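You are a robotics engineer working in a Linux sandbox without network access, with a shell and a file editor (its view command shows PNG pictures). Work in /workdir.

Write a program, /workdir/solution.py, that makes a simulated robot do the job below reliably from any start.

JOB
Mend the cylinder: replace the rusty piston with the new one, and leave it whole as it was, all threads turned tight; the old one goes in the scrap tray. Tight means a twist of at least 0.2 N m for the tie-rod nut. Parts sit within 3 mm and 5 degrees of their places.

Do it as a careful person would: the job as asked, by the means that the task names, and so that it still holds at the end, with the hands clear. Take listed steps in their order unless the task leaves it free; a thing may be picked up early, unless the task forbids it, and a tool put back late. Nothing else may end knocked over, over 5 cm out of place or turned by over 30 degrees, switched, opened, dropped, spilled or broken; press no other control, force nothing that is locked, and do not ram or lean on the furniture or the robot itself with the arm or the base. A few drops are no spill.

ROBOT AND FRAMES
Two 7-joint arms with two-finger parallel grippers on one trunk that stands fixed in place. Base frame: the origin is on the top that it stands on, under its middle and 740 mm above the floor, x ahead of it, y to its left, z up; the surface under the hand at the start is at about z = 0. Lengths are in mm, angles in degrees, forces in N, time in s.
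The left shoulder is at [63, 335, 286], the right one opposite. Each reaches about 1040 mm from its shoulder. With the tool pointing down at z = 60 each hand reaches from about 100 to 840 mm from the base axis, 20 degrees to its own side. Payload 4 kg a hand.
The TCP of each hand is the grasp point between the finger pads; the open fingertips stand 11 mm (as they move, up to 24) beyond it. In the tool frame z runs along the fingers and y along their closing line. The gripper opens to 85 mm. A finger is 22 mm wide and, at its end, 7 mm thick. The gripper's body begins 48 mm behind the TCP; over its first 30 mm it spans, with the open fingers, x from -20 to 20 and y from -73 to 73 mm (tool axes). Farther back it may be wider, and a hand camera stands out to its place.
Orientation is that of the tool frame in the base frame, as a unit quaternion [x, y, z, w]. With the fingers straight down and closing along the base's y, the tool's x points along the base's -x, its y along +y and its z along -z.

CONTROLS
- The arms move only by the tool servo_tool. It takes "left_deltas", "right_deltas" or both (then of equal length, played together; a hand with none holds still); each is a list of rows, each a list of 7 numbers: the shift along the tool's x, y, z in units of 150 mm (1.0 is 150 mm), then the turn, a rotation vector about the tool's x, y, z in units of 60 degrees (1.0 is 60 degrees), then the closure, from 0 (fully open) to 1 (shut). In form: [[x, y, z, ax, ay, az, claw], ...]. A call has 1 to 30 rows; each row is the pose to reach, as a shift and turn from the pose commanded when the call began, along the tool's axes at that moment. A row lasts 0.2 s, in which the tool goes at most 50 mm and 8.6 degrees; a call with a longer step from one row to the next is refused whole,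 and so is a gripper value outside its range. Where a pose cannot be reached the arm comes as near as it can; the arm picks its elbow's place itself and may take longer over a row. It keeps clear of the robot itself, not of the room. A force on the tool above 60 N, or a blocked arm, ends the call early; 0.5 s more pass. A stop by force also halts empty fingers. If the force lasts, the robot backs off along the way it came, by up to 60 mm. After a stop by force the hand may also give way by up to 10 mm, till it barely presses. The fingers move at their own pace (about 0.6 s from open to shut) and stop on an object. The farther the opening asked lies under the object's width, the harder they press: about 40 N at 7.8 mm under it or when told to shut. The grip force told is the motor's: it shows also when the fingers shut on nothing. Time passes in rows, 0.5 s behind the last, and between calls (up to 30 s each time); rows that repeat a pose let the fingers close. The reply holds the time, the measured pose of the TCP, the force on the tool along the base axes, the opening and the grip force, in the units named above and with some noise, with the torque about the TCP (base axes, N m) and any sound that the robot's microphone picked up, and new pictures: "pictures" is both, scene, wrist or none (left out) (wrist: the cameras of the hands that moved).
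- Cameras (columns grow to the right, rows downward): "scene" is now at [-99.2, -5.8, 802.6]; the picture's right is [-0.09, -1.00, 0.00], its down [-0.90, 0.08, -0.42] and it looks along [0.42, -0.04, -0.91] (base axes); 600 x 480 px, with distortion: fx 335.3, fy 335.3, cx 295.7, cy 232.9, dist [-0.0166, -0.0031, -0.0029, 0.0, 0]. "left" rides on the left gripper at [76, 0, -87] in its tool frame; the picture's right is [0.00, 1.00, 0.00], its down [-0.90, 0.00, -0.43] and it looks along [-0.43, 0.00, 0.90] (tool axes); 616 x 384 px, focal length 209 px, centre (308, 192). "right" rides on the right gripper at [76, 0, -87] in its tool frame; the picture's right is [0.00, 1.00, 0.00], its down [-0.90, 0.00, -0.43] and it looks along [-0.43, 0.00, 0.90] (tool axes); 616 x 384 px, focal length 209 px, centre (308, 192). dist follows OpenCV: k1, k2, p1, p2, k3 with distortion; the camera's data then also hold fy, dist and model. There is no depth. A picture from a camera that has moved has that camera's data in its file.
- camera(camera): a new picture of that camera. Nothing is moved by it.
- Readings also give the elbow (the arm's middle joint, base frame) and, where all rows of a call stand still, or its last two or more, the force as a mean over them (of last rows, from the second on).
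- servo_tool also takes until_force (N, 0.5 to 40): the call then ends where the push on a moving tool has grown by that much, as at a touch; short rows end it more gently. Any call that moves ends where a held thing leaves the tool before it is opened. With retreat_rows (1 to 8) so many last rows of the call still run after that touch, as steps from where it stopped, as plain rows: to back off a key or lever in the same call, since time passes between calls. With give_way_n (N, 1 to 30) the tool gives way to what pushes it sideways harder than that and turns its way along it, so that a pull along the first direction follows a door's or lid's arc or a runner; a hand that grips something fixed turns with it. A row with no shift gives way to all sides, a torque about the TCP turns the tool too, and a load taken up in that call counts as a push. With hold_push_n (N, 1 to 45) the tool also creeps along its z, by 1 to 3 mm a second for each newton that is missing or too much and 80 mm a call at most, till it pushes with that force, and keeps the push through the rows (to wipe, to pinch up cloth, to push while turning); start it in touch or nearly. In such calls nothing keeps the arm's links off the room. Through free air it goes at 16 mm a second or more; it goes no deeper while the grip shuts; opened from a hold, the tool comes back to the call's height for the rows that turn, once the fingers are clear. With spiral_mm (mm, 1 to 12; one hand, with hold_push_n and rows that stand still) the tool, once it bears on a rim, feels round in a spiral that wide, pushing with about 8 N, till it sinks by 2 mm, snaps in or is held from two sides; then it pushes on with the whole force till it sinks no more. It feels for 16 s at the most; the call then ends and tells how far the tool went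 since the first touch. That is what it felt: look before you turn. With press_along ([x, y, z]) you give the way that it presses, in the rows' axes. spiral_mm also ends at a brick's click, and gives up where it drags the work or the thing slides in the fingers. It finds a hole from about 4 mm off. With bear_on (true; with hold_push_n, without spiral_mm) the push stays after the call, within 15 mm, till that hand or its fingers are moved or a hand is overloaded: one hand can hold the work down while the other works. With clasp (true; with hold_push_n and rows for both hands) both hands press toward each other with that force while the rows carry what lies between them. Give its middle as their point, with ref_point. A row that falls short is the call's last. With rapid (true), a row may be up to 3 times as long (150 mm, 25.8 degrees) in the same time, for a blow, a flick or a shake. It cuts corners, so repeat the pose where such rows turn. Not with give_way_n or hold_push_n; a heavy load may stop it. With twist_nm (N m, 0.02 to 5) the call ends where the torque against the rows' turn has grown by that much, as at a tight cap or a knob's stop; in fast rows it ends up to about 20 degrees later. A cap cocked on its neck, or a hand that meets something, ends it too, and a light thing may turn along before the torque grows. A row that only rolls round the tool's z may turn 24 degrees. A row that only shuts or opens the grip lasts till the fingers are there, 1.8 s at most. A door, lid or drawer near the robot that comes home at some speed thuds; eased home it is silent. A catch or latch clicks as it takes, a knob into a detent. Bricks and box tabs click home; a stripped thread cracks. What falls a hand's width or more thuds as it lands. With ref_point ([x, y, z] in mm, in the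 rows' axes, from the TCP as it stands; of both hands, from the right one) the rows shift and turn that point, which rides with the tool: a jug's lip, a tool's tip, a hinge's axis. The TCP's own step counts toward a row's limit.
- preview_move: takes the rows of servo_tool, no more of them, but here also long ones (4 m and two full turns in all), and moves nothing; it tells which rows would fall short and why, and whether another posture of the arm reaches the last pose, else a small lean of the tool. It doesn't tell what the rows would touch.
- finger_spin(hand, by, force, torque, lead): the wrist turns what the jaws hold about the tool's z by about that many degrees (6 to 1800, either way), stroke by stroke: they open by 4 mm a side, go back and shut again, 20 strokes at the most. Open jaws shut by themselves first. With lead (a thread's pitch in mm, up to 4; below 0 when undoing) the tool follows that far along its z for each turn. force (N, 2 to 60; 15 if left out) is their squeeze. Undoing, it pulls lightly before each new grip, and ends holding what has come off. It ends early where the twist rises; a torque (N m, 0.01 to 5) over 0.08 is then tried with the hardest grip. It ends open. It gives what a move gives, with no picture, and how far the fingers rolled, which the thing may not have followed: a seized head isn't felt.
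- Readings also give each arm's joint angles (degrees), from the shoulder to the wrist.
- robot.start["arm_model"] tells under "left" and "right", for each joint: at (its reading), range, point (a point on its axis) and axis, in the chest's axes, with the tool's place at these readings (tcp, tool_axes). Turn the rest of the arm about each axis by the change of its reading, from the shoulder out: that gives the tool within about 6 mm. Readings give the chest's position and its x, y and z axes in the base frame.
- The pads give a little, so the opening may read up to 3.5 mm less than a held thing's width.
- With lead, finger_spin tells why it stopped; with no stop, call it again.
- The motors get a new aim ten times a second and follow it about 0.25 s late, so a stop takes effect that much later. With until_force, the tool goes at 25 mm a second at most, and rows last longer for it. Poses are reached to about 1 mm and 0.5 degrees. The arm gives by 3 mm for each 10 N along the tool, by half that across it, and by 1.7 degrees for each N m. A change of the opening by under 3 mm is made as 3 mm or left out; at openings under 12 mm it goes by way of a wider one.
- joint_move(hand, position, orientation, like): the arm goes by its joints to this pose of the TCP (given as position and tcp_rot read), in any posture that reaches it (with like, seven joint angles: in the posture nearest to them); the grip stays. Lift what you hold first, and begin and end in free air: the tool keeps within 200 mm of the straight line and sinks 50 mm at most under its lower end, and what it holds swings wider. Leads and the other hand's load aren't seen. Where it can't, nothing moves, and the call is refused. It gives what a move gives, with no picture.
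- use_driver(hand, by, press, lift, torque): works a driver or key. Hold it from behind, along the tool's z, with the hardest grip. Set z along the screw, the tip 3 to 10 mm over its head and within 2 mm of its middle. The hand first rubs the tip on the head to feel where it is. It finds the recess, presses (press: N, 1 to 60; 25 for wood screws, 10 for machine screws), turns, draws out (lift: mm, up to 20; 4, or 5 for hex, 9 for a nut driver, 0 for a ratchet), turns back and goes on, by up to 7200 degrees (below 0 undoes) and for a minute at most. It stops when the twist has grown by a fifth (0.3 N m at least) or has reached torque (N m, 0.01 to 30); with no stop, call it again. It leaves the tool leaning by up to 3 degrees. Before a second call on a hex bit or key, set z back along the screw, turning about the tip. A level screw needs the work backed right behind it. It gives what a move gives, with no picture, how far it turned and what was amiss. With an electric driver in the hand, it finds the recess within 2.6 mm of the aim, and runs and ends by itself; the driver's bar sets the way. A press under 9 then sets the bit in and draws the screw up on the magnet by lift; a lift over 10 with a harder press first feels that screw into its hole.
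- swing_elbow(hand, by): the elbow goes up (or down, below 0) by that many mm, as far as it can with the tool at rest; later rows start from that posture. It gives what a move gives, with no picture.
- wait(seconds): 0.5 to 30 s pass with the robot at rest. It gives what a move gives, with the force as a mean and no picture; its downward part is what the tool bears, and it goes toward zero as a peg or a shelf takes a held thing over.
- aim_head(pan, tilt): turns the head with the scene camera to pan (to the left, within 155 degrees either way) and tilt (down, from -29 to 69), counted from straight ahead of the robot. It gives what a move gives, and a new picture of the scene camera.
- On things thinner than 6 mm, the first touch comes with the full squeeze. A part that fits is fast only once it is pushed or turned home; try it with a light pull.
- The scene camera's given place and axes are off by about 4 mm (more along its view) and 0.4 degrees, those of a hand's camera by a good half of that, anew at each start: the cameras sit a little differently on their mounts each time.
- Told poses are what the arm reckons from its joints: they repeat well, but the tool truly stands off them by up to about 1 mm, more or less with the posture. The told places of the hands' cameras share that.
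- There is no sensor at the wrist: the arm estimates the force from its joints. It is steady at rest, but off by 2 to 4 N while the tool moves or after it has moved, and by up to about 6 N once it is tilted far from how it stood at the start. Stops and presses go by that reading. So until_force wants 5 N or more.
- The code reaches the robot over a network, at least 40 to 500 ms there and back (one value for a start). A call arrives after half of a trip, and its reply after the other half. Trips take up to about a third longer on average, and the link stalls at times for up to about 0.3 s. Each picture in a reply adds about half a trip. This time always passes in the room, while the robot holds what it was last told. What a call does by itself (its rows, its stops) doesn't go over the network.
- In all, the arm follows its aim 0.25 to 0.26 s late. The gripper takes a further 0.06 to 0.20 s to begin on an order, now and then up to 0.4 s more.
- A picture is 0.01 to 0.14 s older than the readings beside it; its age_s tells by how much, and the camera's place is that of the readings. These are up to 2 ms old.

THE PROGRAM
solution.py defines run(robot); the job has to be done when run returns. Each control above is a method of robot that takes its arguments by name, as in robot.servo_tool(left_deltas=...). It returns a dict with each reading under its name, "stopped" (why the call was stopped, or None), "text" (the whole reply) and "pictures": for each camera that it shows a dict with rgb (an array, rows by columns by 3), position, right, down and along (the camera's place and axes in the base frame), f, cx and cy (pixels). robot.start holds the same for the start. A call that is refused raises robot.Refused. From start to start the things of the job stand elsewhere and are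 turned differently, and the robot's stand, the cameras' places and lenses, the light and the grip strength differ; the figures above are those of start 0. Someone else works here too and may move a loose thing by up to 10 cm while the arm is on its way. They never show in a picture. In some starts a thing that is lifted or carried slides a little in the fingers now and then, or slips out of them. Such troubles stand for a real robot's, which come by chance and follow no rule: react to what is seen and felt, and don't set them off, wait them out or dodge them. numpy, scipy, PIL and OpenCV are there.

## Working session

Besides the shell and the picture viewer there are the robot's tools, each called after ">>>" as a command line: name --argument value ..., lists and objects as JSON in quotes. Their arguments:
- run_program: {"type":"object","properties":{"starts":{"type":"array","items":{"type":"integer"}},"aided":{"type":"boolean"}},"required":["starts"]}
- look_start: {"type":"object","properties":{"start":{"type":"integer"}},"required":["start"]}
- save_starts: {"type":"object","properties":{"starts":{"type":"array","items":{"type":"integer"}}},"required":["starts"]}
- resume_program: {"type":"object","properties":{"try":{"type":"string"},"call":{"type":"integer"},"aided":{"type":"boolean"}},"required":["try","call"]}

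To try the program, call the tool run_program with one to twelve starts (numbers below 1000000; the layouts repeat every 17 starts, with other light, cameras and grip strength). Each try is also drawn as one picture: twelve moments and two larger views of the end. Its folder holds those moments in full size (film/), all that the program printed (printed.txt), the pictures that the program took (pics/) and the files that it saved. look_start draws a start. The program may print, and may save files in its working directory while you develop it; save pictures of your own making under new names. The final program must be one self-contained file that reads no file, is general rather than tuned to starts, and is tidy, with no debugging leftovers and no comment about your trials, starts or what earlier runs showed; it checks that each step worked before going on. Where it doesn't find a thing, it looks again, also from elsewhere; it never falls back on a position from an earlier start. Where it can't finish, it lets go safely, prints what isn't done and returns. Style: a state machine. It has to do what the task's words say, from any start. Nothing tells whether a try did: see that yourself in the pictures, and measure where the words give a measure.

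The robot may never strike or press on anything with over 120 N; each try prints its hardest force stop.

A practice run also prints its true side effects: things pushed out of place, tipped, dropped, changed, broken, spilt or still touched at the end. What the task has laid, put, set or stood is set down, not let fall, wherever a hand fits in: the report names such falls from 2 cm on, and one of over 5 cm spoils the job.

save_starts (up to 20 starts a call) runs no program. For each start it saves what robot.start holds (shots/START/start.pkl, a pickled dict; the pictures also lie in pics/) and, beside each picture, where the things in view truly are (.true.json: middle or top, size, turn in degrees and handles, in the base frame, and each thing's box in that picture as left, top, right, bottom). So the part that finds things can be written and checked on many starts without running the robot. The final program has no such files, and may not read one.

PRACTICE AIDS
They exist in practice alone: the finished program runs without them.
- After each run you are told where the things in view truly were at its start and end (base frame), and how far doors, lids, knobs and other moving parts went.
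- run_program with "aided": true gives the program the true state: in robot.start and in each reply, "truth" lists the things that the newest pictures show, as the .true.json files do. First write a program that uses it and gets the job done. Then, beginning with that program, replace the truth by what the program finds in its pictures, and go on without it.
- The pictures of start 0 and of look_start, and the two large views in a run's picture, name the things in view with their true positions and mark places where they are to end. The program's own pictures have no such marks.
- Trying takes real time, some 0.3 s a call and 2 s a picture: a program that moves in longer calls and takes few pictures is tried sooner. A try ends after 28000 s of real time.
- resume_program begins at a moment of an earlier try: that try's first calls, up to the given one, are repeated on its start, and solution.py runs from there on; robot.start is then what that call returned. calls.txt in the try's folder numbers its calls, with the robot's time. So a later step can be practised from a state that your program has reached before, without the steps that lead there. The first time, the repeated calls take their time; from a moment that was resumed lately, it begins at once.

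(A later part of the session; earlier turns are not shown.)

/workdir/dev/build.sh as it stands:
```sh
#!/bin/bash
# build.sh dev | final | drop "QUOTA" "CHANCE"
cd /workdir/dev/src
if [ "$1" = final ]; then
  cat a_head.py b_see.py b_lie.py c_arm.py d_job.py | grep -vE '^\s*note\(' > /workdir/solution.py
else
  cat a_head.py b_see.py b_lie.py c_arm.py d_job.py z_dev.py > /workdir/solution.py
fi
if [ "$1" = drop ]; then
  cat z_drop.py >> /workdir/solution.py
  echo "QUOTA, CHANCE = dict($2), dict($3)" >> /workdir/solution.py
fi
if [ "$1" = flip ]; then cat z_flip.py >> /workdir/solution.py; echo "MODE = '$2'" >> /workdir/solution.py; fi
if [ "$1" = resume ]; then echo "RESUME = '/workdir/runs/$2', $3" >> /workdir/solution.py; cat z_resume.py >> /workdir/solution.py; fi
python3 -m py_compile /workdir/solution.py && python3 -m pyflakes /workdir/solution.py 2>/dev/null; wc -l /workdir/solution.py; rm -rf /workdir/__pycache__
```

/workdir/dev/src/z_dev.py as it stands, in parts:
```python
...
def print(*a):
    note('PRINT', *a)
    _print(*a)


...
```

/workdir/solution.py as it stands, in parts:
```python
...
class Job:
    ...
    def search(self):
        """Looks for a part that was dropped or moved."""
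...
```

```bash
cd /workdir; cp dev/final_050.py solution.py; for f in $(find runs -name torque.txt); do echo $f; cut -c1-260 $f; done; grep -n "twist_nm" runs/049_start361/log.txt | tail -22 | cut -c1-230
```

```text
runs/039_start244/torque.txt
A -110,-110,-110,-110,-110 -110,-110,-110,-110,-110 -94,-109,-109,-109,-109 -108,-111,-111,-111,-111 -97,-109,-109,-110,-110 -105,-109,-109,-110,-110 -107,-111,-111,-111,-111
slow -110,-110 -110,-110 -110,-110 -110,-110 -110,-110 -109,-109 -109,-109
mid -109,-109 -108,-108 -109,-109 -109,-109 -109,-109 -109,-109 -108,-108
s.1 -91(T) -91(T) -90(T) -92(T) -90(T)
s.2 -97(T) -108(T) -96(T) -99(T) -96(T)
s.3 -110(T) -107(T) -109(T) -106(T) -105(T)
s.6 -110() -110() -110() -109() -109()
s2 -109() -109() -110() -110() -110()
runs/037_start0/torque.txt
open h -71.4 aim -71.0 Mz 0.28 w 34.5 yaw -90.0
shut h -71.4 aim -71.0 Mz 0.19 w 24.8 yaw -90.0
undo h -68.5 aim -68.0 Mz 0.15 w 24.8 yaw -87.0
undo h -65.5 aim -65.0 Mz 0.16 w 24.8 yaw -84.0
undo h -62.3 aim -62.0 Mz 0.19 w 24.8 yaw -80.0
undo h -59.6 aim -59.0 Mz 0.16 w 24.8 yaw -77.0
undo h -56.6 aim -56.0 Mz 0.19 w 24.8 yaw -74.0
undo h -53.6 aim -53.0 Mz 0.02 w 24.8 yaw -71.0
undo h -50.4 aim -50.0 Mz 0.17 w 24.8 yaw -68.0
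undo h -47.6 aim -47.0 Mz 0.08 w 24.8 yaw -65.0
undo h -44.5 aim -44.0 Mz 0.20 w 24.8 yaw -62.0
undo h -41.3 aim -41.0 Mz 0.19 w 24.8 yaw -59.0
undo h -38.4 aim -38.0 Mz 0.13 w 24.8 yaw -56.0
undo h -35.3 aim -35.0 Mz 0.16 w 24.8 yaw -52.0
undo h -1.4 aim -1.0 Mz 0.14 w 24.8 yaw -19.0
on h -26.5 aim -26.0 Mz 0.14 w 24.4 yaw -44.0
on h -29.4 aim -29.0 Mz 0.12 w 24.4 yaw -46.0
on h -32.3 aim -32.0 Mz 0.19 w 24.4 yaw -49.0
on h -35.4 aim -35.0 Mz 0.21 w 24.4 yaw -52.0
on h -38.5 aim -38.0 Mz 0.08 w 24.4 yaw -55.0
on h -41.2 aim -41.0 Mz 0.16 w 24.4 yaw -58.0
on h -44.2 aim -44.0 Mz 0.02 w 24.4 yaw -61.0
on h -47.2 aim -47.0 Mz 0.09 w 24.4 yaw -64.0
on h -50.3 aim -50.0 Mz 0.22 w 24.4 yaw -67.0
on h -53.2 aim -53.0 Mz 0.27 w 24.4 yaw -70.0
on h -56.3 aim -56.0 Mz 0.14 w 24.4 yaw -73.0
on h -59.1 aim -59.0 Mz 0.23 w 24.4 yaw -76.0
on h -62.3 aim -62.0 Mz 0.26 w 24.4 yaw -79.0
on h -65.3 aim -65.0 Mz 0.16 w 24.4 yaw -82.0
on h -68.2 aim -68.0 Mz 0.10 w 24.4 yaw -85.0
on h -71.0 aim -71.0 Mz 0.21 w 24.4 yaw -88.0
on h -74.1 aim -74.0 Mz 0.16 w 24.4 yaw -91.0
on h -77.2 aim -77.0 Mz 0.27 w 24.4 yaw -94.0
on h -80.4 aim -80.0 Mz 0.13 w 24.4 yaw -96.0
on h -83.2 aim -83.0 Mz 0.33 w 24.4 yaw -99.0
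on h -86.0 aim -86.0 Mz 0.13 w 24.4 yaw -101.0
on h -89.0 aim -89.0 Mz 0.23 w 24.4 yaw -102.0
on h -91.8 aim -92.0 Mz 0.35 w 24.8 yaw -105.0
on h -94.9 aim -95.0 Mz 0.41 w 24.8 yaw -106.0
on h -97.9 aim -98.0 Mz 0.50 w 24.8 yaw -108.0
on h -100.9 aim -101.0 Mz 0.37 w 25.2 yaw -108.0
on h -103.8 aim -104.0 Mz 0.42 w 25.2 yaw -109.0
on h -107.0 aim -107.0 Mz 0.27 w 25.2 yaw -109.0
open h -107.6 aim -107.0 Mz 0.18 w 34.1 yaw -109.0
shut h -68.0 aim -68.0 Mz 0.20 w 24.8 yaw -109.0
open h -68.4 aim -68.0 Mz 0.13 w 33.5 yaw -109.0
shut h -65.1 aim -64.9 Mz 0.03 w 24.4 yaw -109.0
open h -65.1 aim -64.9 Mz 0.13 w 34.5 yaw -109.0
shut h -62.0 aim -61.8 Mz -0.09 w 24.4 yaw -109.0
open h -62.0 aim -61.8 Mz 0.16 w 34.5 yaw -109.0
shut h -59.3 aim -58.7 Mz 0.14 w 24.8 yaw -109.0
open h -58.9 aim -58.7 Mz 0.25 w 33.5 yaw -109.0
shut h -56.2 aim -55.6 Mz 0.24 w 25.2 yaw -109.0
open h -55.7 aim -55.6 Mz 0.08 w 33.5 yaw -108.0
shut h -52.7 aim -52.5 Mz 0.32 w 25.2 yaw -108.0
open h -52.7 aim -52.5 Mz 0.16 w 34.1 yaw -108.0
shut h -49.5 aim -49.4 Mz 0.34 w 25.2 yaw -108.0
open h -49.5 aim -49.4 Mz 0.14 w 34.1 yaw -108.0
shut h -46.7 aim -46.3 Mz -0.08 w 25.2 yaw -108.0
open h -46.7 aim -46.3 Mz 0.14 w 34.1 yaw -108.0
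shut h -43.3 aim -43.2 Mz 0.38 w 25.2 yaw -108.0
open h -43.3 aim -43.2 Mz 0.13 w 34.1 yaw -108.0
shut h -40.1 aim -40.1 Mz 0.12 w 24.8 yaw -108.0
open h -40.6 aim -40.1 Mz 0.25 w 33.5 yaw -108.0
runs/039_start0/torque.txt
A -98,-111,-110,-111,-111 -105,-111,-111,-111,-111 -93,-110,-111,-111,-111 -110,-111,-111,-111,-111 -103,-111,-111,-111,-111 -105,-110,-110,-110,-110 -110,-111,-111,-111,-111
slow -110,-110 -110,-110 -110,-110 -110,-110 -110,-110 -110,-110 -110,-110
mid -110,-110 -110,-110 -110,-110 -110,-110 -110,-110 -110,-110 -110,-110
s.1 -90(T) -90(T) -95(T) -90(T) -90(T)
s.2 -95(T) -96(T) -98(T) -103(T) -106(T)
s.3 -110(T) -106(T) -110(T) -106(T) -107(T)
s.6 -110() -110() -110() -110() -110()
s2 -110() -110() -110() -110() -110()
597:517 t1177.3 servo l twist_nm=0.8999999999999999 n=18 o=15 p 286.6 -142.0 115.5 h-175.1 t-0.2 c0.1 F 3.3 1.5 -1.2 Mz 0.28 w 25.2 38.2 q 47 42 -28 84 22 58 93  
600:520 t1188.8 servo l twist_nm=0.3 n=18 o=15 p 284.2 -142.4 115.0 h-156.3 t0.2 c-0.2 F -4.3 2.8 -1.2 Mz 0.0 w 25.2 36.3 q 50 41 -23 84 18 58 77 stopped in row 18 (left hand): the torqu 
603:523 t1197.5 servo l twist_nm=0.8999999999999999 n=8 o=15 p 286.2 -143.0 115.0 h-33.5 t0.1 c0.0 F -1.4 -2.8 -2.9 Mz 0.47 w 24.8 35.0 q 69 38 8 85 -6 55 -25  
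606:526 t1202.8 servo l twist_nm=0.3 n=4 o=15 p 286.9 -141.6 115.0 h11.4 t0.1 c0.2 F -0.9 1.7 0.0 Mz 0.17 w 25.2 38.6 q 76 39 20 85 -14 57 -63  
610:530 t1209.9 servo l twist_nm=0.3 n=18 o=15 p 287.5 -140.9 114.8 h24.8 t0.2 c0.2 F 0.6 0.9 -1.0 Mz -0.04 w 24.8 37.3 q 77 39 23 85 -17 57 -75 stopped in row 4 (left hand): the torque 
613:533 t1216.1 servo l twist_nm=0.8999999999999999 n=8 o=15 p 285.0 -142.1 114.8 h-33.6 t-0.1 c-0.1 F 1.4 0.1 -2.2 Mz 0.28 w 24.4 36.4 q 68 38 6 85 -4 56 -26  
616:536 t1221.2 servo l twist_nm=0.3 n=4 o=15 p 284.5 -142.9 114.8 h42.7 t-0.0 c-0.1 F 0.2 -2.4 -1.6 Mz -0.06 w 25.2 38.8 q 80 40 26 86 -20 58 -91 stopped in row 3 (left hand): the torque 
638:551 t1240.3 servo l twist_nm=0.3 n=18 o=15 p 285.4 -80.1 114.2 h33.6 t0.2 c-0.1 F 1.5 0.0 -1.4 Mz -0.12 w 24.8 37.7 q 75 33 20 98 -14 51 -81 stopped in row 4 (left hand): the torque 
641:554 t1246.1 servo l twist_nm=0.8999999999999999 n=8 o=15 p 285.1 -80.1 114.8 h-30.5 t-0.3 c0.1 F -1.5 -0.8 -1.3 Mz 0.4 w 25.2 37.8 q 62 32 2 97 -1 50 -28  
644:557 t1251.3 servo l twist_nm=0.3 n=4 o=15 p 285.1 -80.0 114.8 h35.4 t0.0 c0.1 F -0.3 -0.4 -2.1 Mz -0.06 w 24.4 35.7 q 74 33 20 97 -14 51 -83 stopped in row 4 (left hand): the torque 
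658:568 t1266.3 servo l twist_nm=0.3 n=18 o=15 p 222.3 -142.1 114.7 h-1.4 t0.1 c0.1 F 0.6 1.3 -1.6 Mz -0.02 w 24.4 36.3 q 75 36 7 91 -5 53 -65 stopped in row 6 (left hand): the torque 
661:571 t1272.6 servo l twist_nm=0.8999999999999999 n=8 o=15 p 223.3 -142.1 114.7 h-40.3 t0.1 c0.1 F 0.4 1.2 -1.1 Mz 0.53 w 25.2 38.5 q 68 36 -3 90 2 53 -32  
664:574 t1278.1 servo l twist_nm=0.3 n=4 o=15 p 223.2 -141.9 115.0 h4.2 t0.2 c0.3 F -1.1 0.3 -2.3 Mz 0.13 w 24.8 35.6 q 76 36 9 90 -6 53 -69  
668:578 t1285.0 servo l twist_nm=0.3 n=18 o=15 p 223.1 -142.1 115.0 h26.8 t0.1 c0.1 F -0.1 0.5 -0.4 Mz 0.04 w 24.4 35.2 q 79 36 14 91 -10 54 -89 stopped in row 4 (left hand): the torque 
671:581 t1290.1 servo l twist_nm=0.8999999999999999 n=8 o=15 p 222.8 -142.1 114.8 h-40.2 t-0.0 c0.1 F -1.9 0.9 0.4 Mz 0.31 w 25.2 38.5 q 68 36 -4 90 3 53 -33  
674:584 t1295.5 servo l twist_nm=0.3 n=4 o=15 p 222.7 -142.4 115.5 h26.3 t-0.0 c0.0 F -1.4 -0.4 -0.3 Mz -0.04 w 24.8 35.3 q 79 36 12 91 -9 53 -89 stopped in row 4 (left hand): the torque 
686:593 t1308.6 servo l twist_nm=0.3 n=18 o=15 p 223.2 -80.0 114.6 h35.6 t-0.1 c0.1 F -1.0 1.1 -0.9 Mz -0.09 w 24.4 35.4 q 75 30 11 102 -7 47 -96 stopped in row 3 (left hand): the torque 
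689:596 t1313.7 servo l twist_nm=0.8999999999999999 n=8 o=15 p 223.6 -80.3 114.8 h-36.8 t-0.1 c0.1 F 0.1 0.3 1.2 Mz 0.49 w 24.8 37.4 q 62 30 -8 102 5 47 -36  
692:599 t1319.1 servo l twist_nm=0.3 n=4 o=15 p 223.4 -79.8 114.6 h29.4 t-0.2 c0.1 F 1.2 0.4 0.2 Mz -0.06 w 24.4 36.3 q 74 30 9 102 -6 47 -91 stopped in row 4 (left hand): the torque 
704:608 t1332.3 servo l twist_nm=0.3 n=18 o=15 p 284.3 -142.6 114.2 h39.7 t-0.4 c0.2 F -0.8 0.0 -1.8 Mz -0.18 w 25.2 37.9 q 69 38 9 85 -7 56 -98 stopped in row 3 (left hand): the torque 
707:611 t1337.2 servo l twist_nm=0.8999999999999999 n=8 o=15 p 285.1 -142.3 114.5 h-33.2 t0.0 c0.3 F -0.3 -0.4 -0.6 Mz 0.35 w 24.4 35.3 q 58 39 -9 85 7 56 -37  
710:614 t1342.3 servo l twist_nm=0.3 n=4 o=15 p 285.1 -142.2 115.2 h44.8 t-0.0 c-0.1 F 0.5 -0.4 -0.7 Mz -0.05 w 25.2 38.9 q 70 38 10 86 -8 56 -102 stopped in row 3 (left hand): the torque 
```

```bash
cd /workdir; python3 - <<'E'
import glob,re,numpy as np
rows=[]
for f in sorted(glob.glob('runs/0[2-4]*/log.txt')):
    g=[];m=[]
    for l in open(f):
        x=re.search(r'twist_nm=0\.89\d* n=(\d+) .* t(\S+) c\S+ F .* Mz (\S+) w \S+ (\S+)',l)
        if x and int(x[1])<14 and 'stopped' not in l: g.append(float(x[4])); m.append(float(x[3]))
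    if len(g)>=8: rows.append((np.median(g),np.median(m),f.split('/')[1]))
rows.sort(); print(len(rows)); print(*['%.1f N  Mz %.2f %s'%r for r in rows[:6]+rows[-3:]],sep='\n')
print('Mz percentiles',np.percentile([r[1] for r in rows],[0,5,50,95]))
E
cat dev/final_050.py dev/src/z_check.py > solution.py; tail -1 runs/050_start410/calls.txt
```

```text
72
34.0 N  Mz 0.01 049_start359
34.0 N  Mz 0.07 032_start223
34.1 N  Mz -0.06 035_start245
34.2 N  Mz 0.13 040_start279
34.2 N  Mz 0.24 026_start185
34.5 N  Mz 0.15 032_start218
45.2 N  Mz 0.03 040_start275
45.2 N  Mz 0.15 040_start281
45.9 N  Mz -0.08 041_start294
Mz percentiles [-0.245   -0.06675  0.175    0.35225]
909 2272.9 s joint_move
```

>>> resume_program --try "runs/050_start410" --call 909 --aided true

```text
start 410: the program ran to its end; ended at 2386 s after 120 calls; force stops 0; side effects: none; picture: runs/052_start410/film.png
truly, at the start (base frame, mm): new piston middle [171.0, 392.0, 50.0], turned 16.0 degrees; cylinder head middle [153.0, 211.0, 92.0], turned 90.0 degrees; tie-rod nut middle [177.0, 180.0, 108.0], turned 90.0 degrees; tie-rod nut middle [177.0, 242.0, 108.0], turned 90.0 degrees; tie-rod nut middle [115.0, 180.0, 108.0], turned 90.0 degrees; tie-rod nut middle [115.0, 242.0, 108.0], turned 90.0 degrees; rusty piston middle [146.0, 211.0, 80.0], turned 90.0 degrees; scrap tray top [183.0, -94.0, 4.0], turned 54.0 degrees; scrap tray middle [183.0, -94.0, 15.0], turned 54.0 degrees
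truly, at the end (base frame, mm): new piston middle [146.0, 212.0, 80.0], turned -66.0 degrees; cylinder head middle [153.0, 212.0, 92.0], turned 90.0 degrees; tie-rod nut middle [177.0, 180.0, 108.0], turned 135.0 degrees; tie-rod nut middle [177.0, 242.0, 108.0], turned 170.0 degrees; tie-rod nut middle [115.0, 180.0, 108.0], turned 138.0 degrees; tie-rod nut middle [115.0, 242.0, 108.0], turned 173.0 degrees; rusty piston middle [180.0, -95.0, 54.0], turned 70.0 degrees; scrap tray top [183.0, -94.0, 4.0], turned 54.0 degrees; cylinder leaflet middle [-159.0, 215.0, 133.0], turned 89.0 degrees; black solenoid middle [31.0, 471.0, 16.0], turned 87.0 degrees; scrap tray middle [183.0, -94.0, 15.0], turned 54.0 degrees; green solenoid middle [11.0, 591.0, 16.0], turned 81.0 degrees; stock carton middle [-199.0, 528.0, 50.0], turned 90.0 degrees
[177. 180.] yaw 135.0 | torque@yaw 0.04/-0.08@136.0 0.12/-0.26@136.0 0.16/-0.27@136.0 0.34/0.31@135.0 0.34/-0.23@135.0 0.27/-0.11@135.0
[177. 242.] yaw 170.0 | torque@yaw 0.00/-0.44@170.0 0.00/-0.23@170.0 -0.02/-0.34@170.0 -0.03/-0.32@170.0 -0.15/-0.61@170.0 -0.13/-0.14@170.0
[115. 180.] yaw 138.0 | torque@yaw 0.44/0.05@138.0 0.43/0.42@138.0 0.43/0.20@138.0 0.19/0.24@138.0 0.30/0.32@138.0 0.40/0.40@138.0
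[115. 242.] yaw 174.0 | torque@yaw 0.53/0.08@173.0 0.29/-0.02@173.0 0.37/0.31@173.0 0.33/0.20@173.0 0.26/0.10@173.0 0.20/0.12@173.0
```

```bash
cd /workdir; dev/build.sh final; md5sum solution.py dev/final_050.py runs/050_start400/solution.py
```

```text
1749 /workdir/solution.py
fee38fe45b77ea015b242b61321e1c82  solution.py
fee38fe45b77ea015b242b61321e1c82  dev/final_050.py
fee38fe45b77ea015b242b61321e1c82  runs/050_start400/solution.py
```

>>> run_program --starts '[412,413,414,415,416,421,427,430,431,438,440,444]'

```text
start 412: the program ran to its end; ended at 1427 s after 631 calls; force stops 0; side effects: none; picture: runs/053_start412/film.png
truly, at the start (base frame, mm): new piston middle [369.0, -108.0, 50.0], turned -109.0 degrees; cylinder head middle [247.0, -111.0, 92.0], turned -90.0 degrees; tie-rod nut middle [223.0, -80.0, 108.0], turned -90.0 degrees; tie-rod nut middle [223.0, -142.0, 108.0], turned -90.0 degrees; tie-rod nut middle [285.0, -80.0, 108.0], turned -90.0 degrees; tie-rod nut middle [285.0, -142.0, 108.0], turned -90.0 degrees; rusty piston middle [254.0, -111.0, 80.0], turned -90.0 degrees; scrap tray top [193.0, 120.0, 4.0], turned -126.0 degrees; black solenoid middle [369.0, -371.0, 16.0], turned -93.0 degrees; cylinder leaflet middle [573.0, -111.0, 133.0], turned -87.0 degrees; stock carton middle [599.0, -428.0, 50.0], turned -89.0 degrees; green solenoid middle [389.0, -491.0, 16.0], turned -99.0 degrees; stock carton middle [599.0, 206.0, 45.0], turned -91.0 degrees; stock carton middle [599.0, -608.0, 65.0], turned -90.0 degrees; scrap tray middle [193.0, 120.0, 15.0], turned -126.0 degrees
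truly, at the end (base frame, mm): new piston middle [254.0, -111.0, 80.0], turned -162.0 degrees; cylinder head middle [248.0, -111.0, 92.0], turned -90.0 degrees; tie-rod nut middle [223.0, -80.0, 108.0], turned -91.0 degrees; tie-rod nut middle [223.0, -142.0, 108.0], turned 144.0 degrees; tie-rod nut middle [285.0, -80.0, 108.0], turned -179.0 degrees; tie-rod nut middle [285.0, -142.0, 108.0], turned -80.0 degrees; rusty piston middle [188.0, 115.0, 54.0], turned -83.0 degrees; scrap tray top [193.0, 120.0, 4.0], turned -126.0 degrees; green solenoid middle [389.0, -491.0, 16.0], turned -99.0 degrees; black solenoid middle [369.0, -371.0, 16.0], turned -93.0 degrees
remove_nut: the part has slipped out of the fingers
The cylinder is mended.

start 413: the program ran to its end; ended at 1413 s after 616 calls; force stops 0; side effects: none; picture: runs/053_start413/film.png
truly, at the start (base frame, mm): new piston middle [356.0, -35.0, 50.0], turned 1.0 degrees; cylinder head middle [247.0, -161.0, 92.0], turned -90.0 degrees; tie-rod nut middle [223.0, -130.0, 108.0], turned -90.0 degrees; tie-rod nut middle [223.0, -192.0, 108.0], turned -90.0 degrees; tie-rod nut middle [285.0, -130.0, 108.0], turned -90.0 degrees; tie-rod nut middle [285.0, -192.0, 108.0], turned -90.0 degrees; rusty piston middle [254.0, -161.0, 80.0], turned -90.0 degrees; scrap tray top [185.0, 169.0, 4.0], turned -90.0 degrees; black solenoid middle [369.0, -421.0, 16.0], turned -93.0 degrees; cylinder leaflet middle [529.0, -160.0, 133.0], turned -92.0 degrees; stock carton middle [599.0, -478.0, 50.0], turned -89.0 degrees; green solenoid middle [389.0, -541.0, 16.0], turned -99.0 degrees; stock carton middle [599.0, 156.0, 45.0], turned -91.0 degrees; stock carton middle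 [599.0, -658.0, 65.0], turned -90.0 degrees
truly, at the end (base frame, mm): new piston middle [254.0, -161.0, 80.0], turned -49.0 degrees; cylinder head middle [247.0, -161.0, 92.0], turned -90.0 degrees; tie-rod nut middle [223.0, -130.0, 108.0], turned -81.0 degrees; tie-rod nut middle [223.0, -192.0, 108.0], turned -35.0 degrees; tie-rod nut middle [285.0, -130.0, 108.0], turned 107.0 degrees; tie-rod nut middle [285.0, -192.0, 108.0], turned -80.0 degrees; rusty piston middle [194.0, 162.0, 54.0], turned -56.0 degrees; scrap tray top [185.0, 169.0, 4.0], turned -90.0 degrees; green solenoid middle [389.0, -541.0, 16.0], turned -99.0 degrees; black solenoid middle [369.0, -421.0, 16.0], turned -93.0 degrees
The cylinder is mended.

start 414: the program ran to its end; ended at 1440 s after 592 calls; force stops 0; side effects: none; picture: runs/053_start414/film.png
truly, at the start (base frame, mm): new piston middle [108.0, -124.0, 50.0], turned 68.0 degrees; cylinder head middle [197.0, 39.0, 92.0], turned -90.0 degrees; tie-rod nut middle [173.0, 70.0, 108.0], turned -90.0 degrees; tie-rod nut middle [173.0, 8.0, 108.0], turned -90.0 degrees; tie-rod nut middle [235.0, 70.0, 108.0], turned -90.0 degrees; tie-rod nut middle [235.0, 8.0, 108.0], turned -90.0 degrees; rusty piston middle [204.0, 39.0, 80.0], turned -90.0 degrees; scrap tray top [220.0, 299.0, 4.0], turned -96.0 degrees; stock carton middle [549.0, 536.0, 60.0], turned -90.0 degrees; stock carton middle [549.0, 356.0, 45.0], turned -91.0 degrees; cylinder leaflet middle [511.0, 39.0, 133.0], turned -92.0 degrees; black solenoid middle [319.0, -221.0, 16.0], turned -93.0 degrees; stock carton middle [549.0, -278.0, 50.0], turned -90.0 degrees; green solenoid middle [339.0, -341.0, 16.0],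 turned -99.0 degrees; scrap tray middle [220.0, 299.0, 15.0], turned -96.0 degrees
truly, at the end (base frame, mm): new piston middle [204.0, 38.0, 80.0], turned 62.0 degrees; cylinder head middle [197.0, 39.0, 92.0], turned -90.0 degrees; tie-rod nut middle [173.0, 70.0, 108.0], turned -73.0 degrees; tie-rod nut middle [173.0, 8.0, 108.0], turned -72.0 degrees; tie-rod nut middle [235.0, 70.0, 108.0], turned -90.0 degrees; tie-rod nut middle [235.0, 8.0, 108.0], turned -74.0 degrees; rusty piston middle [220.0, 291.0, 54.0], turned -83.0 degrees; scrap tray top [220.0, 299.0, 4.0], turned -96.0 degrees; stock carton middle [549.0, 536.0, 60.0], turned -90.0 degrees; green solenoid middle [339.0, -341.0, 16.0], turned -99.0 degrees; stock carton middle [549.0, -458.0, 65.0], turned -90.0 degrees
The cylinder is mended.

start 415: the program ran to its end; ended at 1333 s after 612 calls; force stops 0; side effects: none; picture: runs/053_start415/film.png
truly, at the start (base frame, mm): new piston middle [299.0, -286.0, 50.0], turned 129.0 degrees; cylinder head middle [247.0, -111.0, 92.0], turned -90.0 degrees; tie-rod nut middle [223.0, -80.0, 108.0], turned -90.0 degrees; tie-rod nut middle [223.0, -142.0, 108.0], turned -90.0 degrees; tie-rod nut middle [285.0, -80.0, 108.0], turned -90.0 degrees; tie-rod nut middle [285.0, -142.0, 108.0], turned -90.0 degrees; rusty piston middle [254.0, -111.0, 80.0], turned -90.0 degrees; scrap tray top [227.0, 198.0, 4.0], turned -77.0 degrees; stock carton middle [599.0, -428.0, 50.0], turned -89.0 degrees; green solenoid middle [389.0, -491.0, 16.0], turned -99.0 degrees; black solenoid middle [369.0, -371.0, 16.0], turned -93.0 degrees; stock carton middle [599.0, -608.0, 65.0], turned -90.0 degrees; cylinder leaflet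 middle [570.0, -114.0, 133.0], turned -91.0 degrees; scrap tray middle [227.0, 198.0, 15.0], turned -77.0 degrees; stock carton middle [599.0, 206.0, 45.0], turned -91.0 degrees
truly, at the end (base frame, mm): new piston middle [254.0, -111.0, 80.0], turned 165.0 degrees; cylinder head middle [247.0, -111.0, 92.0], turned -90.0 degrees; tie-rod nut middle [223.0, -80.0, 108.0], turned -78.0 degrees; tie-rod nut middle [223.0, -142.0, 108.0], turned -74.0 degrees; tie-rod nut middle [285.0, -80.0, 108.0], turned -90.0 degrees; tie-rod nut middle [285.0, -142.0, 108.0], turned -74.0 degrees; rusty piston middle [224.0, 202.0, 54.0], turned -66.0 degrees; scrap tray top [227.0, 198.0, 4.0], turned -77.0 degrees; green solenoid middle [389.0, -491.0, 16.0], turned -99.0 degrees; black solenoid middle [369.0, -371.0, 16.0], turned -93.0 degrees
The cylinder is mended.

start 416: the program ran to its end; ended at 1482 s after 650 calls; force stops 0; side effects: none; picture: runs/053_start416/film.png
truly, at the start (base frame, mm): new piston middle [242.0, -370.0, 50.0], turned 86.0 degrees; cylinder head middle [247.0, -161.0, 92.0], turned -90.0 degrees; tie-rod nut middle [223.0, -130.0, 108.0], turned -90.0 degrees; tie-rod nut middle [223.0, -192.0, 108.0], turned -90.0 degrees; tie-rod nut middle [285.0, -130.0, 108.0], turned -90.0 degrees; tie-rod nut middle [285.0, -192.0, 108.0], turned -90.0 degrees; rusty piston middle [254.0, -161.0, 80.0], turned -90.0 degrees; scrap tray top [180.0, 54.0, 4.0], turned -103.0 degrees; stock carton middle [599.0, -658.0, 65.0], turned -90.0 degrees; stock carton middle [599.0, -478.0, 50.0], turned -90.0 degrees; green solenoid middle [389.0, -541.0, 16.0], turned -99.0 degrees; black solenoid middle [369.0,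 -421.0, 16.0], turned -93.0 degrees; cylinder leaflet middle [548.0, -161.0, 133.0], turned -90.0 degrees; stock carton middle [599.0, -856.0, 60.0], turned -90.0 degrees; scrap tray middle [180.0, 54.0, 15.0], turned -103.0 degrees
truly, at the end (base frame, mm): new piston middle [254.0, -161.0, 80.0], turned 132.0 degrees; cylinder head middle [247.0, -160.0, 92.0], turned -90.0 degrees; tie-rod nut middle [223.0, -130.0, 108.0], turned -77.0 degrees; tie-rod nut middle [223.0, -192.0, 108.0], turned -74.0 degrees; tie-rod nut middle [285.0, -130.0, 108.0], turned -90.0 degrees; tie-rod nut middle [285.0, -192.0, 108.0], turned -79.0 degrees; rusty piston middle [178.0, 53.0, 54.0], turned -89.0 degrees; scrap tray top [180.0, 54.0, 4.0], turned -103.0 degrees; green solenoid middle [389.0, -541.0, 16.0], turned -99.0 degrees; black solenoid middle [369.0, -421.0, 16.0], turned -93.0 degrees
fit_piston: the new piston has slid in the fingers
The cylinder is mended.

start 421: the program ran to its end; ended at 1447 s after 710 calls; force stops 0; side effects: none; picture: runs/053_start421/film.png
truly, at the start (base frame, mm): new piston middle [215.0, -356.0, 50.0], turned -142.0 degrees; cylinder head middle [197.0, -161.0, 92.0], turned -90.0 degrees; tie-rod nut middle [173.0, -130.0, 108.0], turned -90.0 degrees; tie-rod nut middle [173.0, -192.0, 108.0], turned -90.0 degrees; tie-rod nut middle [235.0, -130.0, 108.0], turned -90.0 degrees; tie-rod nut middle [235.0, -192.0, 108.0], turned -90.0 degrees; rusty piston middle [204.0, -161.0, 80.0], turned -90.0 degrees; scrap tray top [163.0, 67.0, 4.0], turned -99.0 degrees; stock carton middle [549.0, -478.0, 50.0], turned -90.0 degrees; cylinder leaflet middle [404.0, -161.0, 133.0], turned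 -90.0 degrees; stock carton middle [549.0, -658.0, 65.0], turned -90.0 degrees; green solenoid middle [339.0, -541.0, 16.0], turned -99.0 degrees; black solenoid middle [319.0, -421.0, 16.0], turned -93.0 degrees; stock carton middle [549.0, 156.0, 45.0], turned -91.0 degrees; stock carton middle [549.0, -856.0, 60.0], turned -90.0 degrees
truly, at the end (base frame, mm): new piston middle [204.0, -160.0, 80.0], turned -138.0 degrees; cylinder head middle [197.0, -161.0, 92.0], turned -90.0 degrees; tie-rod nut middle [173.0, -130.0, 108.0], turned -79.0 degrees; tie-rod nut middle [173.0, -192.0, 108.0], turned -36.0 degrees; tie-rod nut middle [235.0, -130.0, 108.0], turned -94.0 degrees; tie-rod nut middle [235.0, -192.0, 108.0], turned 6.0 degrees; rusty piston middle [162.0, 65.0, 54.0], turned -86.0 degrees; scrap tray top [163.0, 67.0, 4.0], turned -99.0 degrees; green solenoid middle [339.0, -541.0, 16.0], turned -99.0 degrees; black solenoid middle [319.0, -421.0, 16.0], turned -93.0 degrees; stock carton middle [549.0, -658.0, 65.0], turned -90.0 degrees; stock carton middle [549.0, -478.0, 50.0], turned -90.0 degrees
remove_head: the head is out of reach
remove_head: the head is out of reach
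fit_piston: the new piston has slid in the fingers
The cylinder is mended.

start 427: the program ran to its end; ended at 2109 s after 872 calls; force stops 0; side effects: none; picture: runs/053_start427/film.png
truly, at the start (base frame, mm): new piston middle [171.0, 392.0, 50.0], turned 16.0 degrees; cylinder head middle [153.0, 211.0, 92.0], turned 90.0 degrees; tie-rod nut middle [177.0, 180.0, 108.0], turned 90.0 degrees; tie-rod nut middle [177.0, 242.0, 108.0], turned 90.0 degrees; tie-rod nut middle [115.0, 180.0, 108.0], turned 90.0 degrees; tie-rod nut middle [115.0, 242.0, 108.0], turned 90.0 degrees; rusty piston middle [146.0, 211.0, 80.0], turned 90.0 degrees; scrap tray top [183.0, -94.0, 4.0], turned 54.0 degrees; scrap tray middle [183.0, -94.0, 15.0], turned 54.0 degrees
truly, at the end (base frame, mm): new piston middle [147.0, 212.0, 80.0], turned -67.0 degrees; cylinder head middle [153.0, 212.0, 92.0], turned 90.0 degrees; tie-rod nut middle [177.0, 180.0, 108.0], turned 143.0 degrees; tie-rod nut middle [177.0, 242.0, 108.0], turned 53.0 degrees; tie-rod nut middle [115.0, 180.0, 108.0], turned 138.0 degrees; tie-rod nut middle [115.0, 242.0, 108.0], turned 164.0 degrees; rusty piston middle [184.0, -91.0, 54.0], turned 71.0 degrees; scrap tray top [183.0, -94.0, 4.0], turned 54.0 degrees
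The cylinder is mended.

start 430: the program ran to its end; ended at 1522 s after 671 calls; force stops 0; side effects: none; picture: runs/053_start430/film.png
truly, at the start (base frame, mm): new piston middle [356.0, -35.0, 50.0], turned 1.0 degrees; cylinder head middle [247.0, -161.0, 92.0], turned -90.0 degrees; tie-rod nut middle [223.0, -130.0, 108.0], turned -90.0 degrees; tie-rod nut middle [223.0, -192.0, 108.0], turned -90.0 degrees; tie-rod nut middle [285.0, -130.0, 108.0], turned -90.0 degrees; tie-rod nut middle [285.0, -192.0, 108.0], turned -90.0 degrees; rusty piston middle [254.0, -161.0, 80.0], turned -90.0 degrees; scrap tray top [185.0, 169.0, 4.0], turned -90.0 degrees; stock carton middle [599.0, -478.0, 50.0], turned -90.0 degrees; stock carton middle [599.0, -658.0, 65.0], turned -90.0 degrees; stock carton middle [599.0, 156.0, 45.0], turned -91.0 degrees; green solenoid middle [389.0, -541.0, 16.0], turned -99.0 degrees; black solenoid middle [369.0, -421.0, 16.0], turned -93.0 degrees; cylinder leaflet middle [529.0, -160.0, 133.0], turned -92.0 degrees; stock carton middle [599.0, 336.0, 60.0], turned -90.0 degrees; scrap tray middle [185.0, 169.0, 15.0], turned -90.0 degrees
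truly, at the end (base frame, mm): new piston middle [254.0, -161.0, 80.0], turned -41.0 degrees; cylinder head middle [247.0, -160.0, 92.0], turned -90.0 degrees; tie-rod nut middle [223.0, -130.0, 108.0], turned -80.0 degrees; tie-rod nut middle [223.0, -192.0, 108.0], turned -111.0 degrees; tie-rod nut middle [285.0, -130.0, 108.0], turned -88.0 degrees; tie-rod nut middle [285.0, -192.0, 108.0], turned -79.0 degrees; rusty piston middle [187.0, 161.0, 54.0], turned -55.0 degrees; scrap tray top [185.0, 169.0, 4.0], turned -90.0 degrees; green solenoid middle [389.0, -541.0, 16.0], turned -99.0 degrees; black solenoid middle [369.0, -421.0, 16.0], turned -93.0 degrees
fit_head: the head is not where it was
fit_head: the head is not where it was
The cylinder is mended.

start 431: the program ran to its end; ended at 1570 s after 632 calls; force stops 0; side effects: none; picture: runs/053_start431/film.png
truly, at the start (base frame, mm): new piston middle [108.0, -124.0, 50.0], turned 68.0 degrees; cylinder head middle [197.0, 39.0, 92.0], turned -90.0 degrees; tie-rod nut middle [173.0, 70.0, 108.0], turned -90.0 degrees; tie-rod nut middle [173.0, 8.0, 108.0], turned -90.0 degrees; tie-rod nut middle [235.0, 70.0, 108.0], turned -90.0 degrees; tie-rod nut middle [235.0, 8.0, 108.0], turned -90.0 degrees; rusty piston middle [204.0, 39.0, 80.0], turned -90.0 degrees; scrap tray top [220.0, 299.0, 4.0], turned -96.0 degrees; stock carton middle [549.0, 536.0, 60.0], turned -90.0 degrees; stock carton middle [549.0, 356.0, 45.0], turned -91.0 degrees; cylinder leaflet middle [511.0, 39.0, 133.0], turned -92.0 degrees; black solenoid middle [319.0, -221.0, 16.0], turned -93.0 degrees; scrap tray middle [220.0, 299.0, 15.0], turned -96.0 degrees; stock carton middle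 [549.0, -278.0, 50.0], turned -90.0 degrees
truly, at the end (base frame, mm): new piston middle [204.0, 39.0, 80.0], turned 65.0 degrees; cylinder head middle [197.0, 39.0, 92.0], turned -90.0 degrees; tie-rod nut middle [173.0, 70.0, 108.0], turned -74.0 degrees; tie-rod nut middle [173.0, 8.0, 108.0], turned -73.0 degrees; tie-rod nut middle [235.0, 70.0, 108.0], turned -176.0 degrees; tie-rod nut middle [235.0, 8.0, 108.0], turned -40.0 degrees; rusty piston middle [222.0, 308.0, 54.0], turned -83.0 degrees; scrap tray top [220.0, 299.0, 4.0], turned -96.0 degrees; stock carton middle [549.0, 536.0, 60.0], turned -90.0 degrees; green solenoid middle [339.0, -341.0, 16.0], turned -99.0 degrees; stock carton middle [549.0, -458.0, 65.0], turned -90.0 degrees
The cylinder is mended.

start 438: the program ran to its end; ended at 1400 s after 643 calls; force stops 0; side effects: none; picture: runs/053_start438/film.png
truly, at the start (base frame, mm): new piston middle [215.0, -356.0, 50.0], turned -142.0 degrees; cylinder head middle [197.0, -161.0, 92.0], turned -90.0 degrees; tie-rod nut middle [173.0, -130.0, 108.0], turned -90.0 degrees; tie-rod nut middle [173.0, -192.0, 108.0], turned -90.0 degrees; tie-rod nut middle [235.0, -130.0, 108.0], turned -90.0 degrees; tie-rod nut middle [235.0, -192.0, 108.0], turned -90.0 degrees; rusty piston middle [204.0, -161.0, 80.0], turned -90.0 degrees; scrap tray top [163.0, 67.0, 4.0], turned -99.0 degrees; cylinder leaflet middle [404.0, -161.0, 133.0], turned -90.0 degrees; stock carton middle [549.0, -658.0, 65.0], turned -90.0 degrees; stock carton middle [549.0, -478.0, 50.0], turned -90.0 degrees; stock carton middle [549.0, 156.0, 45.0], turned -91.0 degrees; green solenoid middle [339.0, -541.0, 16.0], turned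 -99.0 degrees; black solenoid middle [319.0, -421.0, 16.0], turned -93.0 degrees; stock carton middle [549.0, -856.0, 60.0], turned -90.0 degrees
truly, at the end (base frame, mm): new piston middle [204.0, -161.0, 80.0], turned -139.0 degrees; cylinder head middle [197.0, -161.0, 92.0], turned -90.0 degrees; tie-rod nut middle [173.0, -130.0, 108.0], turned 3.0 degrees; tie-rod nut middle [173.0, -192.0, 108.0], turned 49.0 degrees; tie-rod nut middle [235.0, -130.0, 108.0], turned -91.0 degrees; tie-rod nut middle [235.0, -192.0, 108.0], turned -74.0 degrees; rusty piston middle [158.0, 67.0, 54.0], turned -86.0 degrees; scrap tray top [163.0, 67.0, 4.0], turned -99.0 degrees; green solenoid middle [339.0, -541.0, 16.0], turned -99.0 degrees; black solenoid middle [319.0, -421.0, 16.0], turned -93.0 degrees; stock carton middle [549.0, -658.0, 65.0], turned -90.0 degrees; stock carton middle [549.0, -478.0, 50.0], turned -90.0 degrees
fit_piston: the new piston has slid in the fingers
The cylinder is mended.

start 440: the program ran to its end; ended at 1661 s after 734 calls; force stops 0; side effects: none; picture: runs/053_start440/film.png
truly, at the start (base frame, mm): new piston middle [71.0, -134.0, 50.0], turned 11.0 degrees; cylinder head middle [197.0, -11.0, 92.0], turned -90.0 degrees; tie-rod nut middle [173.0, 20.0, 108.0], turned -90.0 degrees; tie-rod nut middle [173.0, -42.0, 108.0], turned -90.0 degrees; tie-rod nut middle [235.0, 20.0, 108.0], turned -90.0 degrees; tie-rod nut middle [235.0, -42.0, 108.0], turned -90.0 degrees; rusty piston middle [204.0, -11.0, 80.0], turned -90.0 degrees; scrap tray top [239.0, 324.0, 4.0], turned -115.0 degrees; cylinder leaflet middle [517.0, -11.0, 133.0], turned -88.0 degrees; stock carton middle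 [549.0, 306.0, 45.0], turned -91.0 degrees; scrap tray middle [239.0, 324.0, 15.0], turned -115.0 degrees; black solenoid middle [319.0, -271.0, 16.0], turned -93.0 degrees; stock carton middle [549.0, 486.0, 60.0], turned -90.0 degrees; stock carton middle [549.0, -328.0, 50.0], turned -90.0 degrees; green solenoid middle [339.0, -391.0, 16.0], turned -99.0 degrees
truly, at the end (base frame, mm): new piston middle [204.0, -12.0, 80.0], turned 42.0 degrees; cylinder head middle [197.0, -11.0, 92.0], turned -90.0 degrees; tie-rod nut middle [173.0, 20.0, 108.0], turned -74.0 degrees; tie-rod nut middle [173.0, -42.0, 108.0], turned -70.0 degrees; tie-rod nut middle [235.0, 20.0, 108.0], turned -95.0 degrees; tie-rod nut middle [235.0, -42.0, 108.0], turned -118.0 degrees; rusty piston middle [238.0, 309.0, 54.0], turned -30.0 degrees; scrap tray top [239.0, 324.0, 4.0], turned -115.0 degrees; green solenoid middle [339.0, -391.0, 16.0], turned -99.0 degrees; stock carton middle [549.0, -508.0, 65.0], turned -90.0 degrees; stock carton middle [549.0, 486.0, 60.0], turned -90.0 degrees
remove_nut: the part has slipped out of the fingers
The cylinder is mended.

start 444: the program ran to its end; ended at 2613 s after 1064 calls; force stops 0; side effects: none; picture: runs/053_start444/film.png
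truly, at the start (base frame, mm): new piston middle [171.0, 392.0, 50.0], turned 16.0 degrees; cylinder head middle [153.0, 211.0, 92.0], turned 90.0 degrees; tie-rod nut middle [177.0, 180.0, 108.0], turned 90.0 degrees; tie-rod nut middle [177.0, 242.0, 108.0], turned 90.0 degrees; tie-rod nut middle [115.0, 180.0, 108.0], turned 90.0 degrees; tie-rod nut middle [115.0, 242.0, 108.0], turned 90.0 degrees; rusty piston middle [146.0, 211.0, 80.0], turned 90.0 degrees; scrap tray top [183.0, -94.0, 4.0], turned 54.0 degrees; scrap tray middle [183.0, -94.0, 15.0], turned 54.0 degrees
truly, at the end (base frame, mm): new piston middle [146.0, 212.0, 80.0], turned -68.0 degrees; cylinder head middle [152.0, 212.0, 92.0], turned 90.0 degrees; tie-rod nut middle [177.0, 180.0, 108.0], turned 134.0 degrees; tie-rod nut middle [177.0, 242.0, 108.0], turned 172.0 degrees; tie-rod nut middle [115.0, 180.0, 108.0], turned 140.0 degrees; tie-rod nut middle [115.0, 242.0, 108.0], turned -96.0 degrees; rusty piston middle [178.0, -92.0, 54.0], turned 70.0 degrees; scrap tray top [183.0, -94.0, 4.0], turned 54.0 degrees
remove_nut: the part has slipped out of the fingers
remove_nut: the arm falls short
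fit_nut: the nut has slid in the fingers
fit_nut: the nut has slid in the fingers
The cylinder is mended.
```

```bash
cd /workdir; dev/build.sh dev
```

```text
1936 /workdir/solution.py
```

>>> run_program --starts '[421,430,444]' --aided true

```text
start 421: the program ran to its end; ended at 1529 s after 738 calls; force stops 0; side effects: none; picture: runs/054_start421/film.png
truly, at the start (base frame, mm): new piston middle [215.0, -356.0, 50.0], turned -142.0 degrees; cylinder head middle [197.0, -161.0, 92.0], turned -90.0 degrees; tie-rod nut middle [173.0, -130.0, 108.0], turned -90.0 degrees; tie-rod nut middle [173.0, -192.0, 108.0], turned -90.0 degrees; tie-rod nut middle [235.0, -130.0, 108.0], turned -90.0 degrees; tie-rod nut middle [235.0, -192.0, 108.0], turned -90.0 degrees; rusty piston middle [204.0, -161.0, 80.0], turned -90.0 degrees; scrap tray top [163.0, 67.0, 4.0], turned -99.0 degrees; stock carton middle [549.0, -478.0, 50.0], turned -90.0 degrees; cylinder leaflet middle [404.0, -161.0, 133.0], turned -90.0 degrees; stock carton middle [549.0, -658.0, 65.0], turned -90.0 degrees; green solenoid middle [339.0, -541.0, 16.0], turned -99.0 degrees; black solenoid middle [319.0, -421.0, 16.0], turned -93.0 degrees; stock carton middle [549.0, 156.0, 45.0], turned -91.0 degrees; stock carton middle [549.0, -856.0, 60.0], turned -90.0 degrees
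truly, at the end (base frame, mm): new piston middle [205.0, -161.0, 80.0], turned 22.0 degrees; cylinder head middle [197.0, -161.0, 92.0], turned -90.0 degrees; tie-rod nut middle [173.0, -130.0, 108.0], turned -80.0 degrees; tie-rod nut middle [173.0, -192.0, 108.0], turned -36.0 degrees; tie-rod nut middle [235.0, -130.0, 108.0], turned 26.0 degrees; tie-rod nut middle [235.0, -192.0, 108.0], turned 2.0 degrees; rusty piston middle [162.0, 66.0, 54.0], turned -85.0 degrees; scrap tray top [163.0, 67.0, 4.0], turned -99.0 degrees; green solenoid middle [339.0, -541.0, 16.0], turned -99.0 degrees; black solenoid middle [319.0, -421.0, 16.0], turned -93.0 degrees; stock carton middle [549.0, -658.0, 65.0], turned -90.0 degrees; stock carton middle [549.0, -478.0, 50.0], turned -90.0 degrees
remove_head: the head is out of reach
remove_head: the head is out of reach
fit_piston: the new piston has slid in the fingers
The cylinder is mended.

start 430: the program ran to its end; ended at 1631 s after 745 calls; force stops 0; side effects: none; picture: runs/054_start430/film.png
truly, at the start (base frame, mm): new piston middle [356.0, -35.0, 50.0], turned 1.0 degrees; cylinder head middle [247.0, -161.0, 92.0], turned -90.0 degrees; tie-rod nut middle [223.0, -130.0, 108.0], turned -90.0 degrees; tie-rod nut middle [223.0, -192.0, 108.0], turned -90.0 degrees; tie-rod nut middle [285.0, -130.0, 108.0], turned -90.0 degrees; tie-rod nut middle [285.0, -192.0, 108.0], turned -90.0 degrees; rusty piston middle [254.0, -161.0, 80.0], turned -90.0 degrees; scrap tray top [185.0, 169.0, 4.0], turned -90.0 degrees; stock carton middle [599.0, -478.0, 50.0], turned -90.0 degrees; stock carton middle [599.0, -658.0, 65.0], turned -90.0 degrees; stock carton middle [599.0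, 156.0, 45.0], turned -91.0 degrees; green solenoid middle [389.0, -541.0, 16.0], turned -99.0 degrees; black solenoid middle [369.0, -421.0, 16.0], turned -93.0 degrees; cylinder leaflet middle [529.0, -160.0, 133.0], turned -92.0 degrees; stock carton middle [599.0, 336.0, 60.0], turned -90.0 degrees; scrap tray middle [185.0, 169.0, 15.0], turned -90.0 degrees
truly, at the end (base frame, mm): new piston middle [254.0, -161.0, 80.0], turned -42.0 degrees; cylinder head middle [247.0, -160.0, 92.0], turned -90.0 degrees; tie-rod nut middle [223.0, -130.0, 108.0], turned -80.0 degrees; tie-rod nut middle [223.0, -192.0, 108.0], turned -114.0 degrees; tie-rod nut middle [285.0, -130.0, 108.0], turned -90.0 degrees; tie-rod nut middle [285.0, -192.0, 108.0], turned -80.0 degrees; rusty piston middle [186.0, 161.0, 54.0], turned -55.0 degrees; scrap tray top [185.0, 169.0, 4.0], turned -90.0 degrees; green solenoid middle [389.0, -541.0, 16.0], turned -99.0 degrees; black solenoid middle [369.0, -421.0, 16.0], turned -93.0 degrees
fit_head: the head is not where it was
fit_head: the head is not where it was
The cylinder is mended.

start 444: the program ran to its end; ended at 2458 s after 982 calls; force stops 0; side effects: none; picture: runs/054_start444/film.png
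truly, at the start (base frame, mm): new piston middle [171.0, 392.0, 50.0], turned 16.0 degrees; cylinder head middle [153.0, 211.0, 92.0], turned 90.0 degrees; tie-rod nut middle [177.0, 180.0, 108.0], turned 90.0 degrees; tie-rod nut middle [177.0, 242.0, 108.0], turned 90.0 degrees; tie-rod nut middle [115.0, 180.0, 108.0], turned 90.0 degrees; tie-rod nut middle [115.0, 242.0, 108.0], turned 90.0 degrees; rusty piston middle [146.0, 211.0, 80.0], turned 90.0 degrees; scrap tray top [183.0, -94.0, 4.0], turned 54.0 degrees; scrap tray middle [183.0, -94.0, 15.0], turned 54.0 degrees
truly, at the end (base frame, mm): new piston middle [146.0, 212.0, 80.0], turned -68.0 degrees; cylinder head middle [153.0, 212.0, 92.0], turned 90.0 degrees; tie-rod nut middle [177.0, 180.0, 108.0], turned 131.0 degrees; tie-rod nut middle [177.0, 242.0, 108.0], turned 53.0 degrees; tie-rod nut middle [115.0, 180.0, 108.0], turned 137.0 degrees; tie-rod nut middle [115.0, 242.0, 108.0], turned 162.0 degrees; rusty piston middle [179.0, -91.0, 54.0], turned 70.0 degrees; scrap tray top [183.0, -94.0, 4.0], turned 54.0 degrees
fit_head: the head has slid in the fingers
The cylinder is mended.
```

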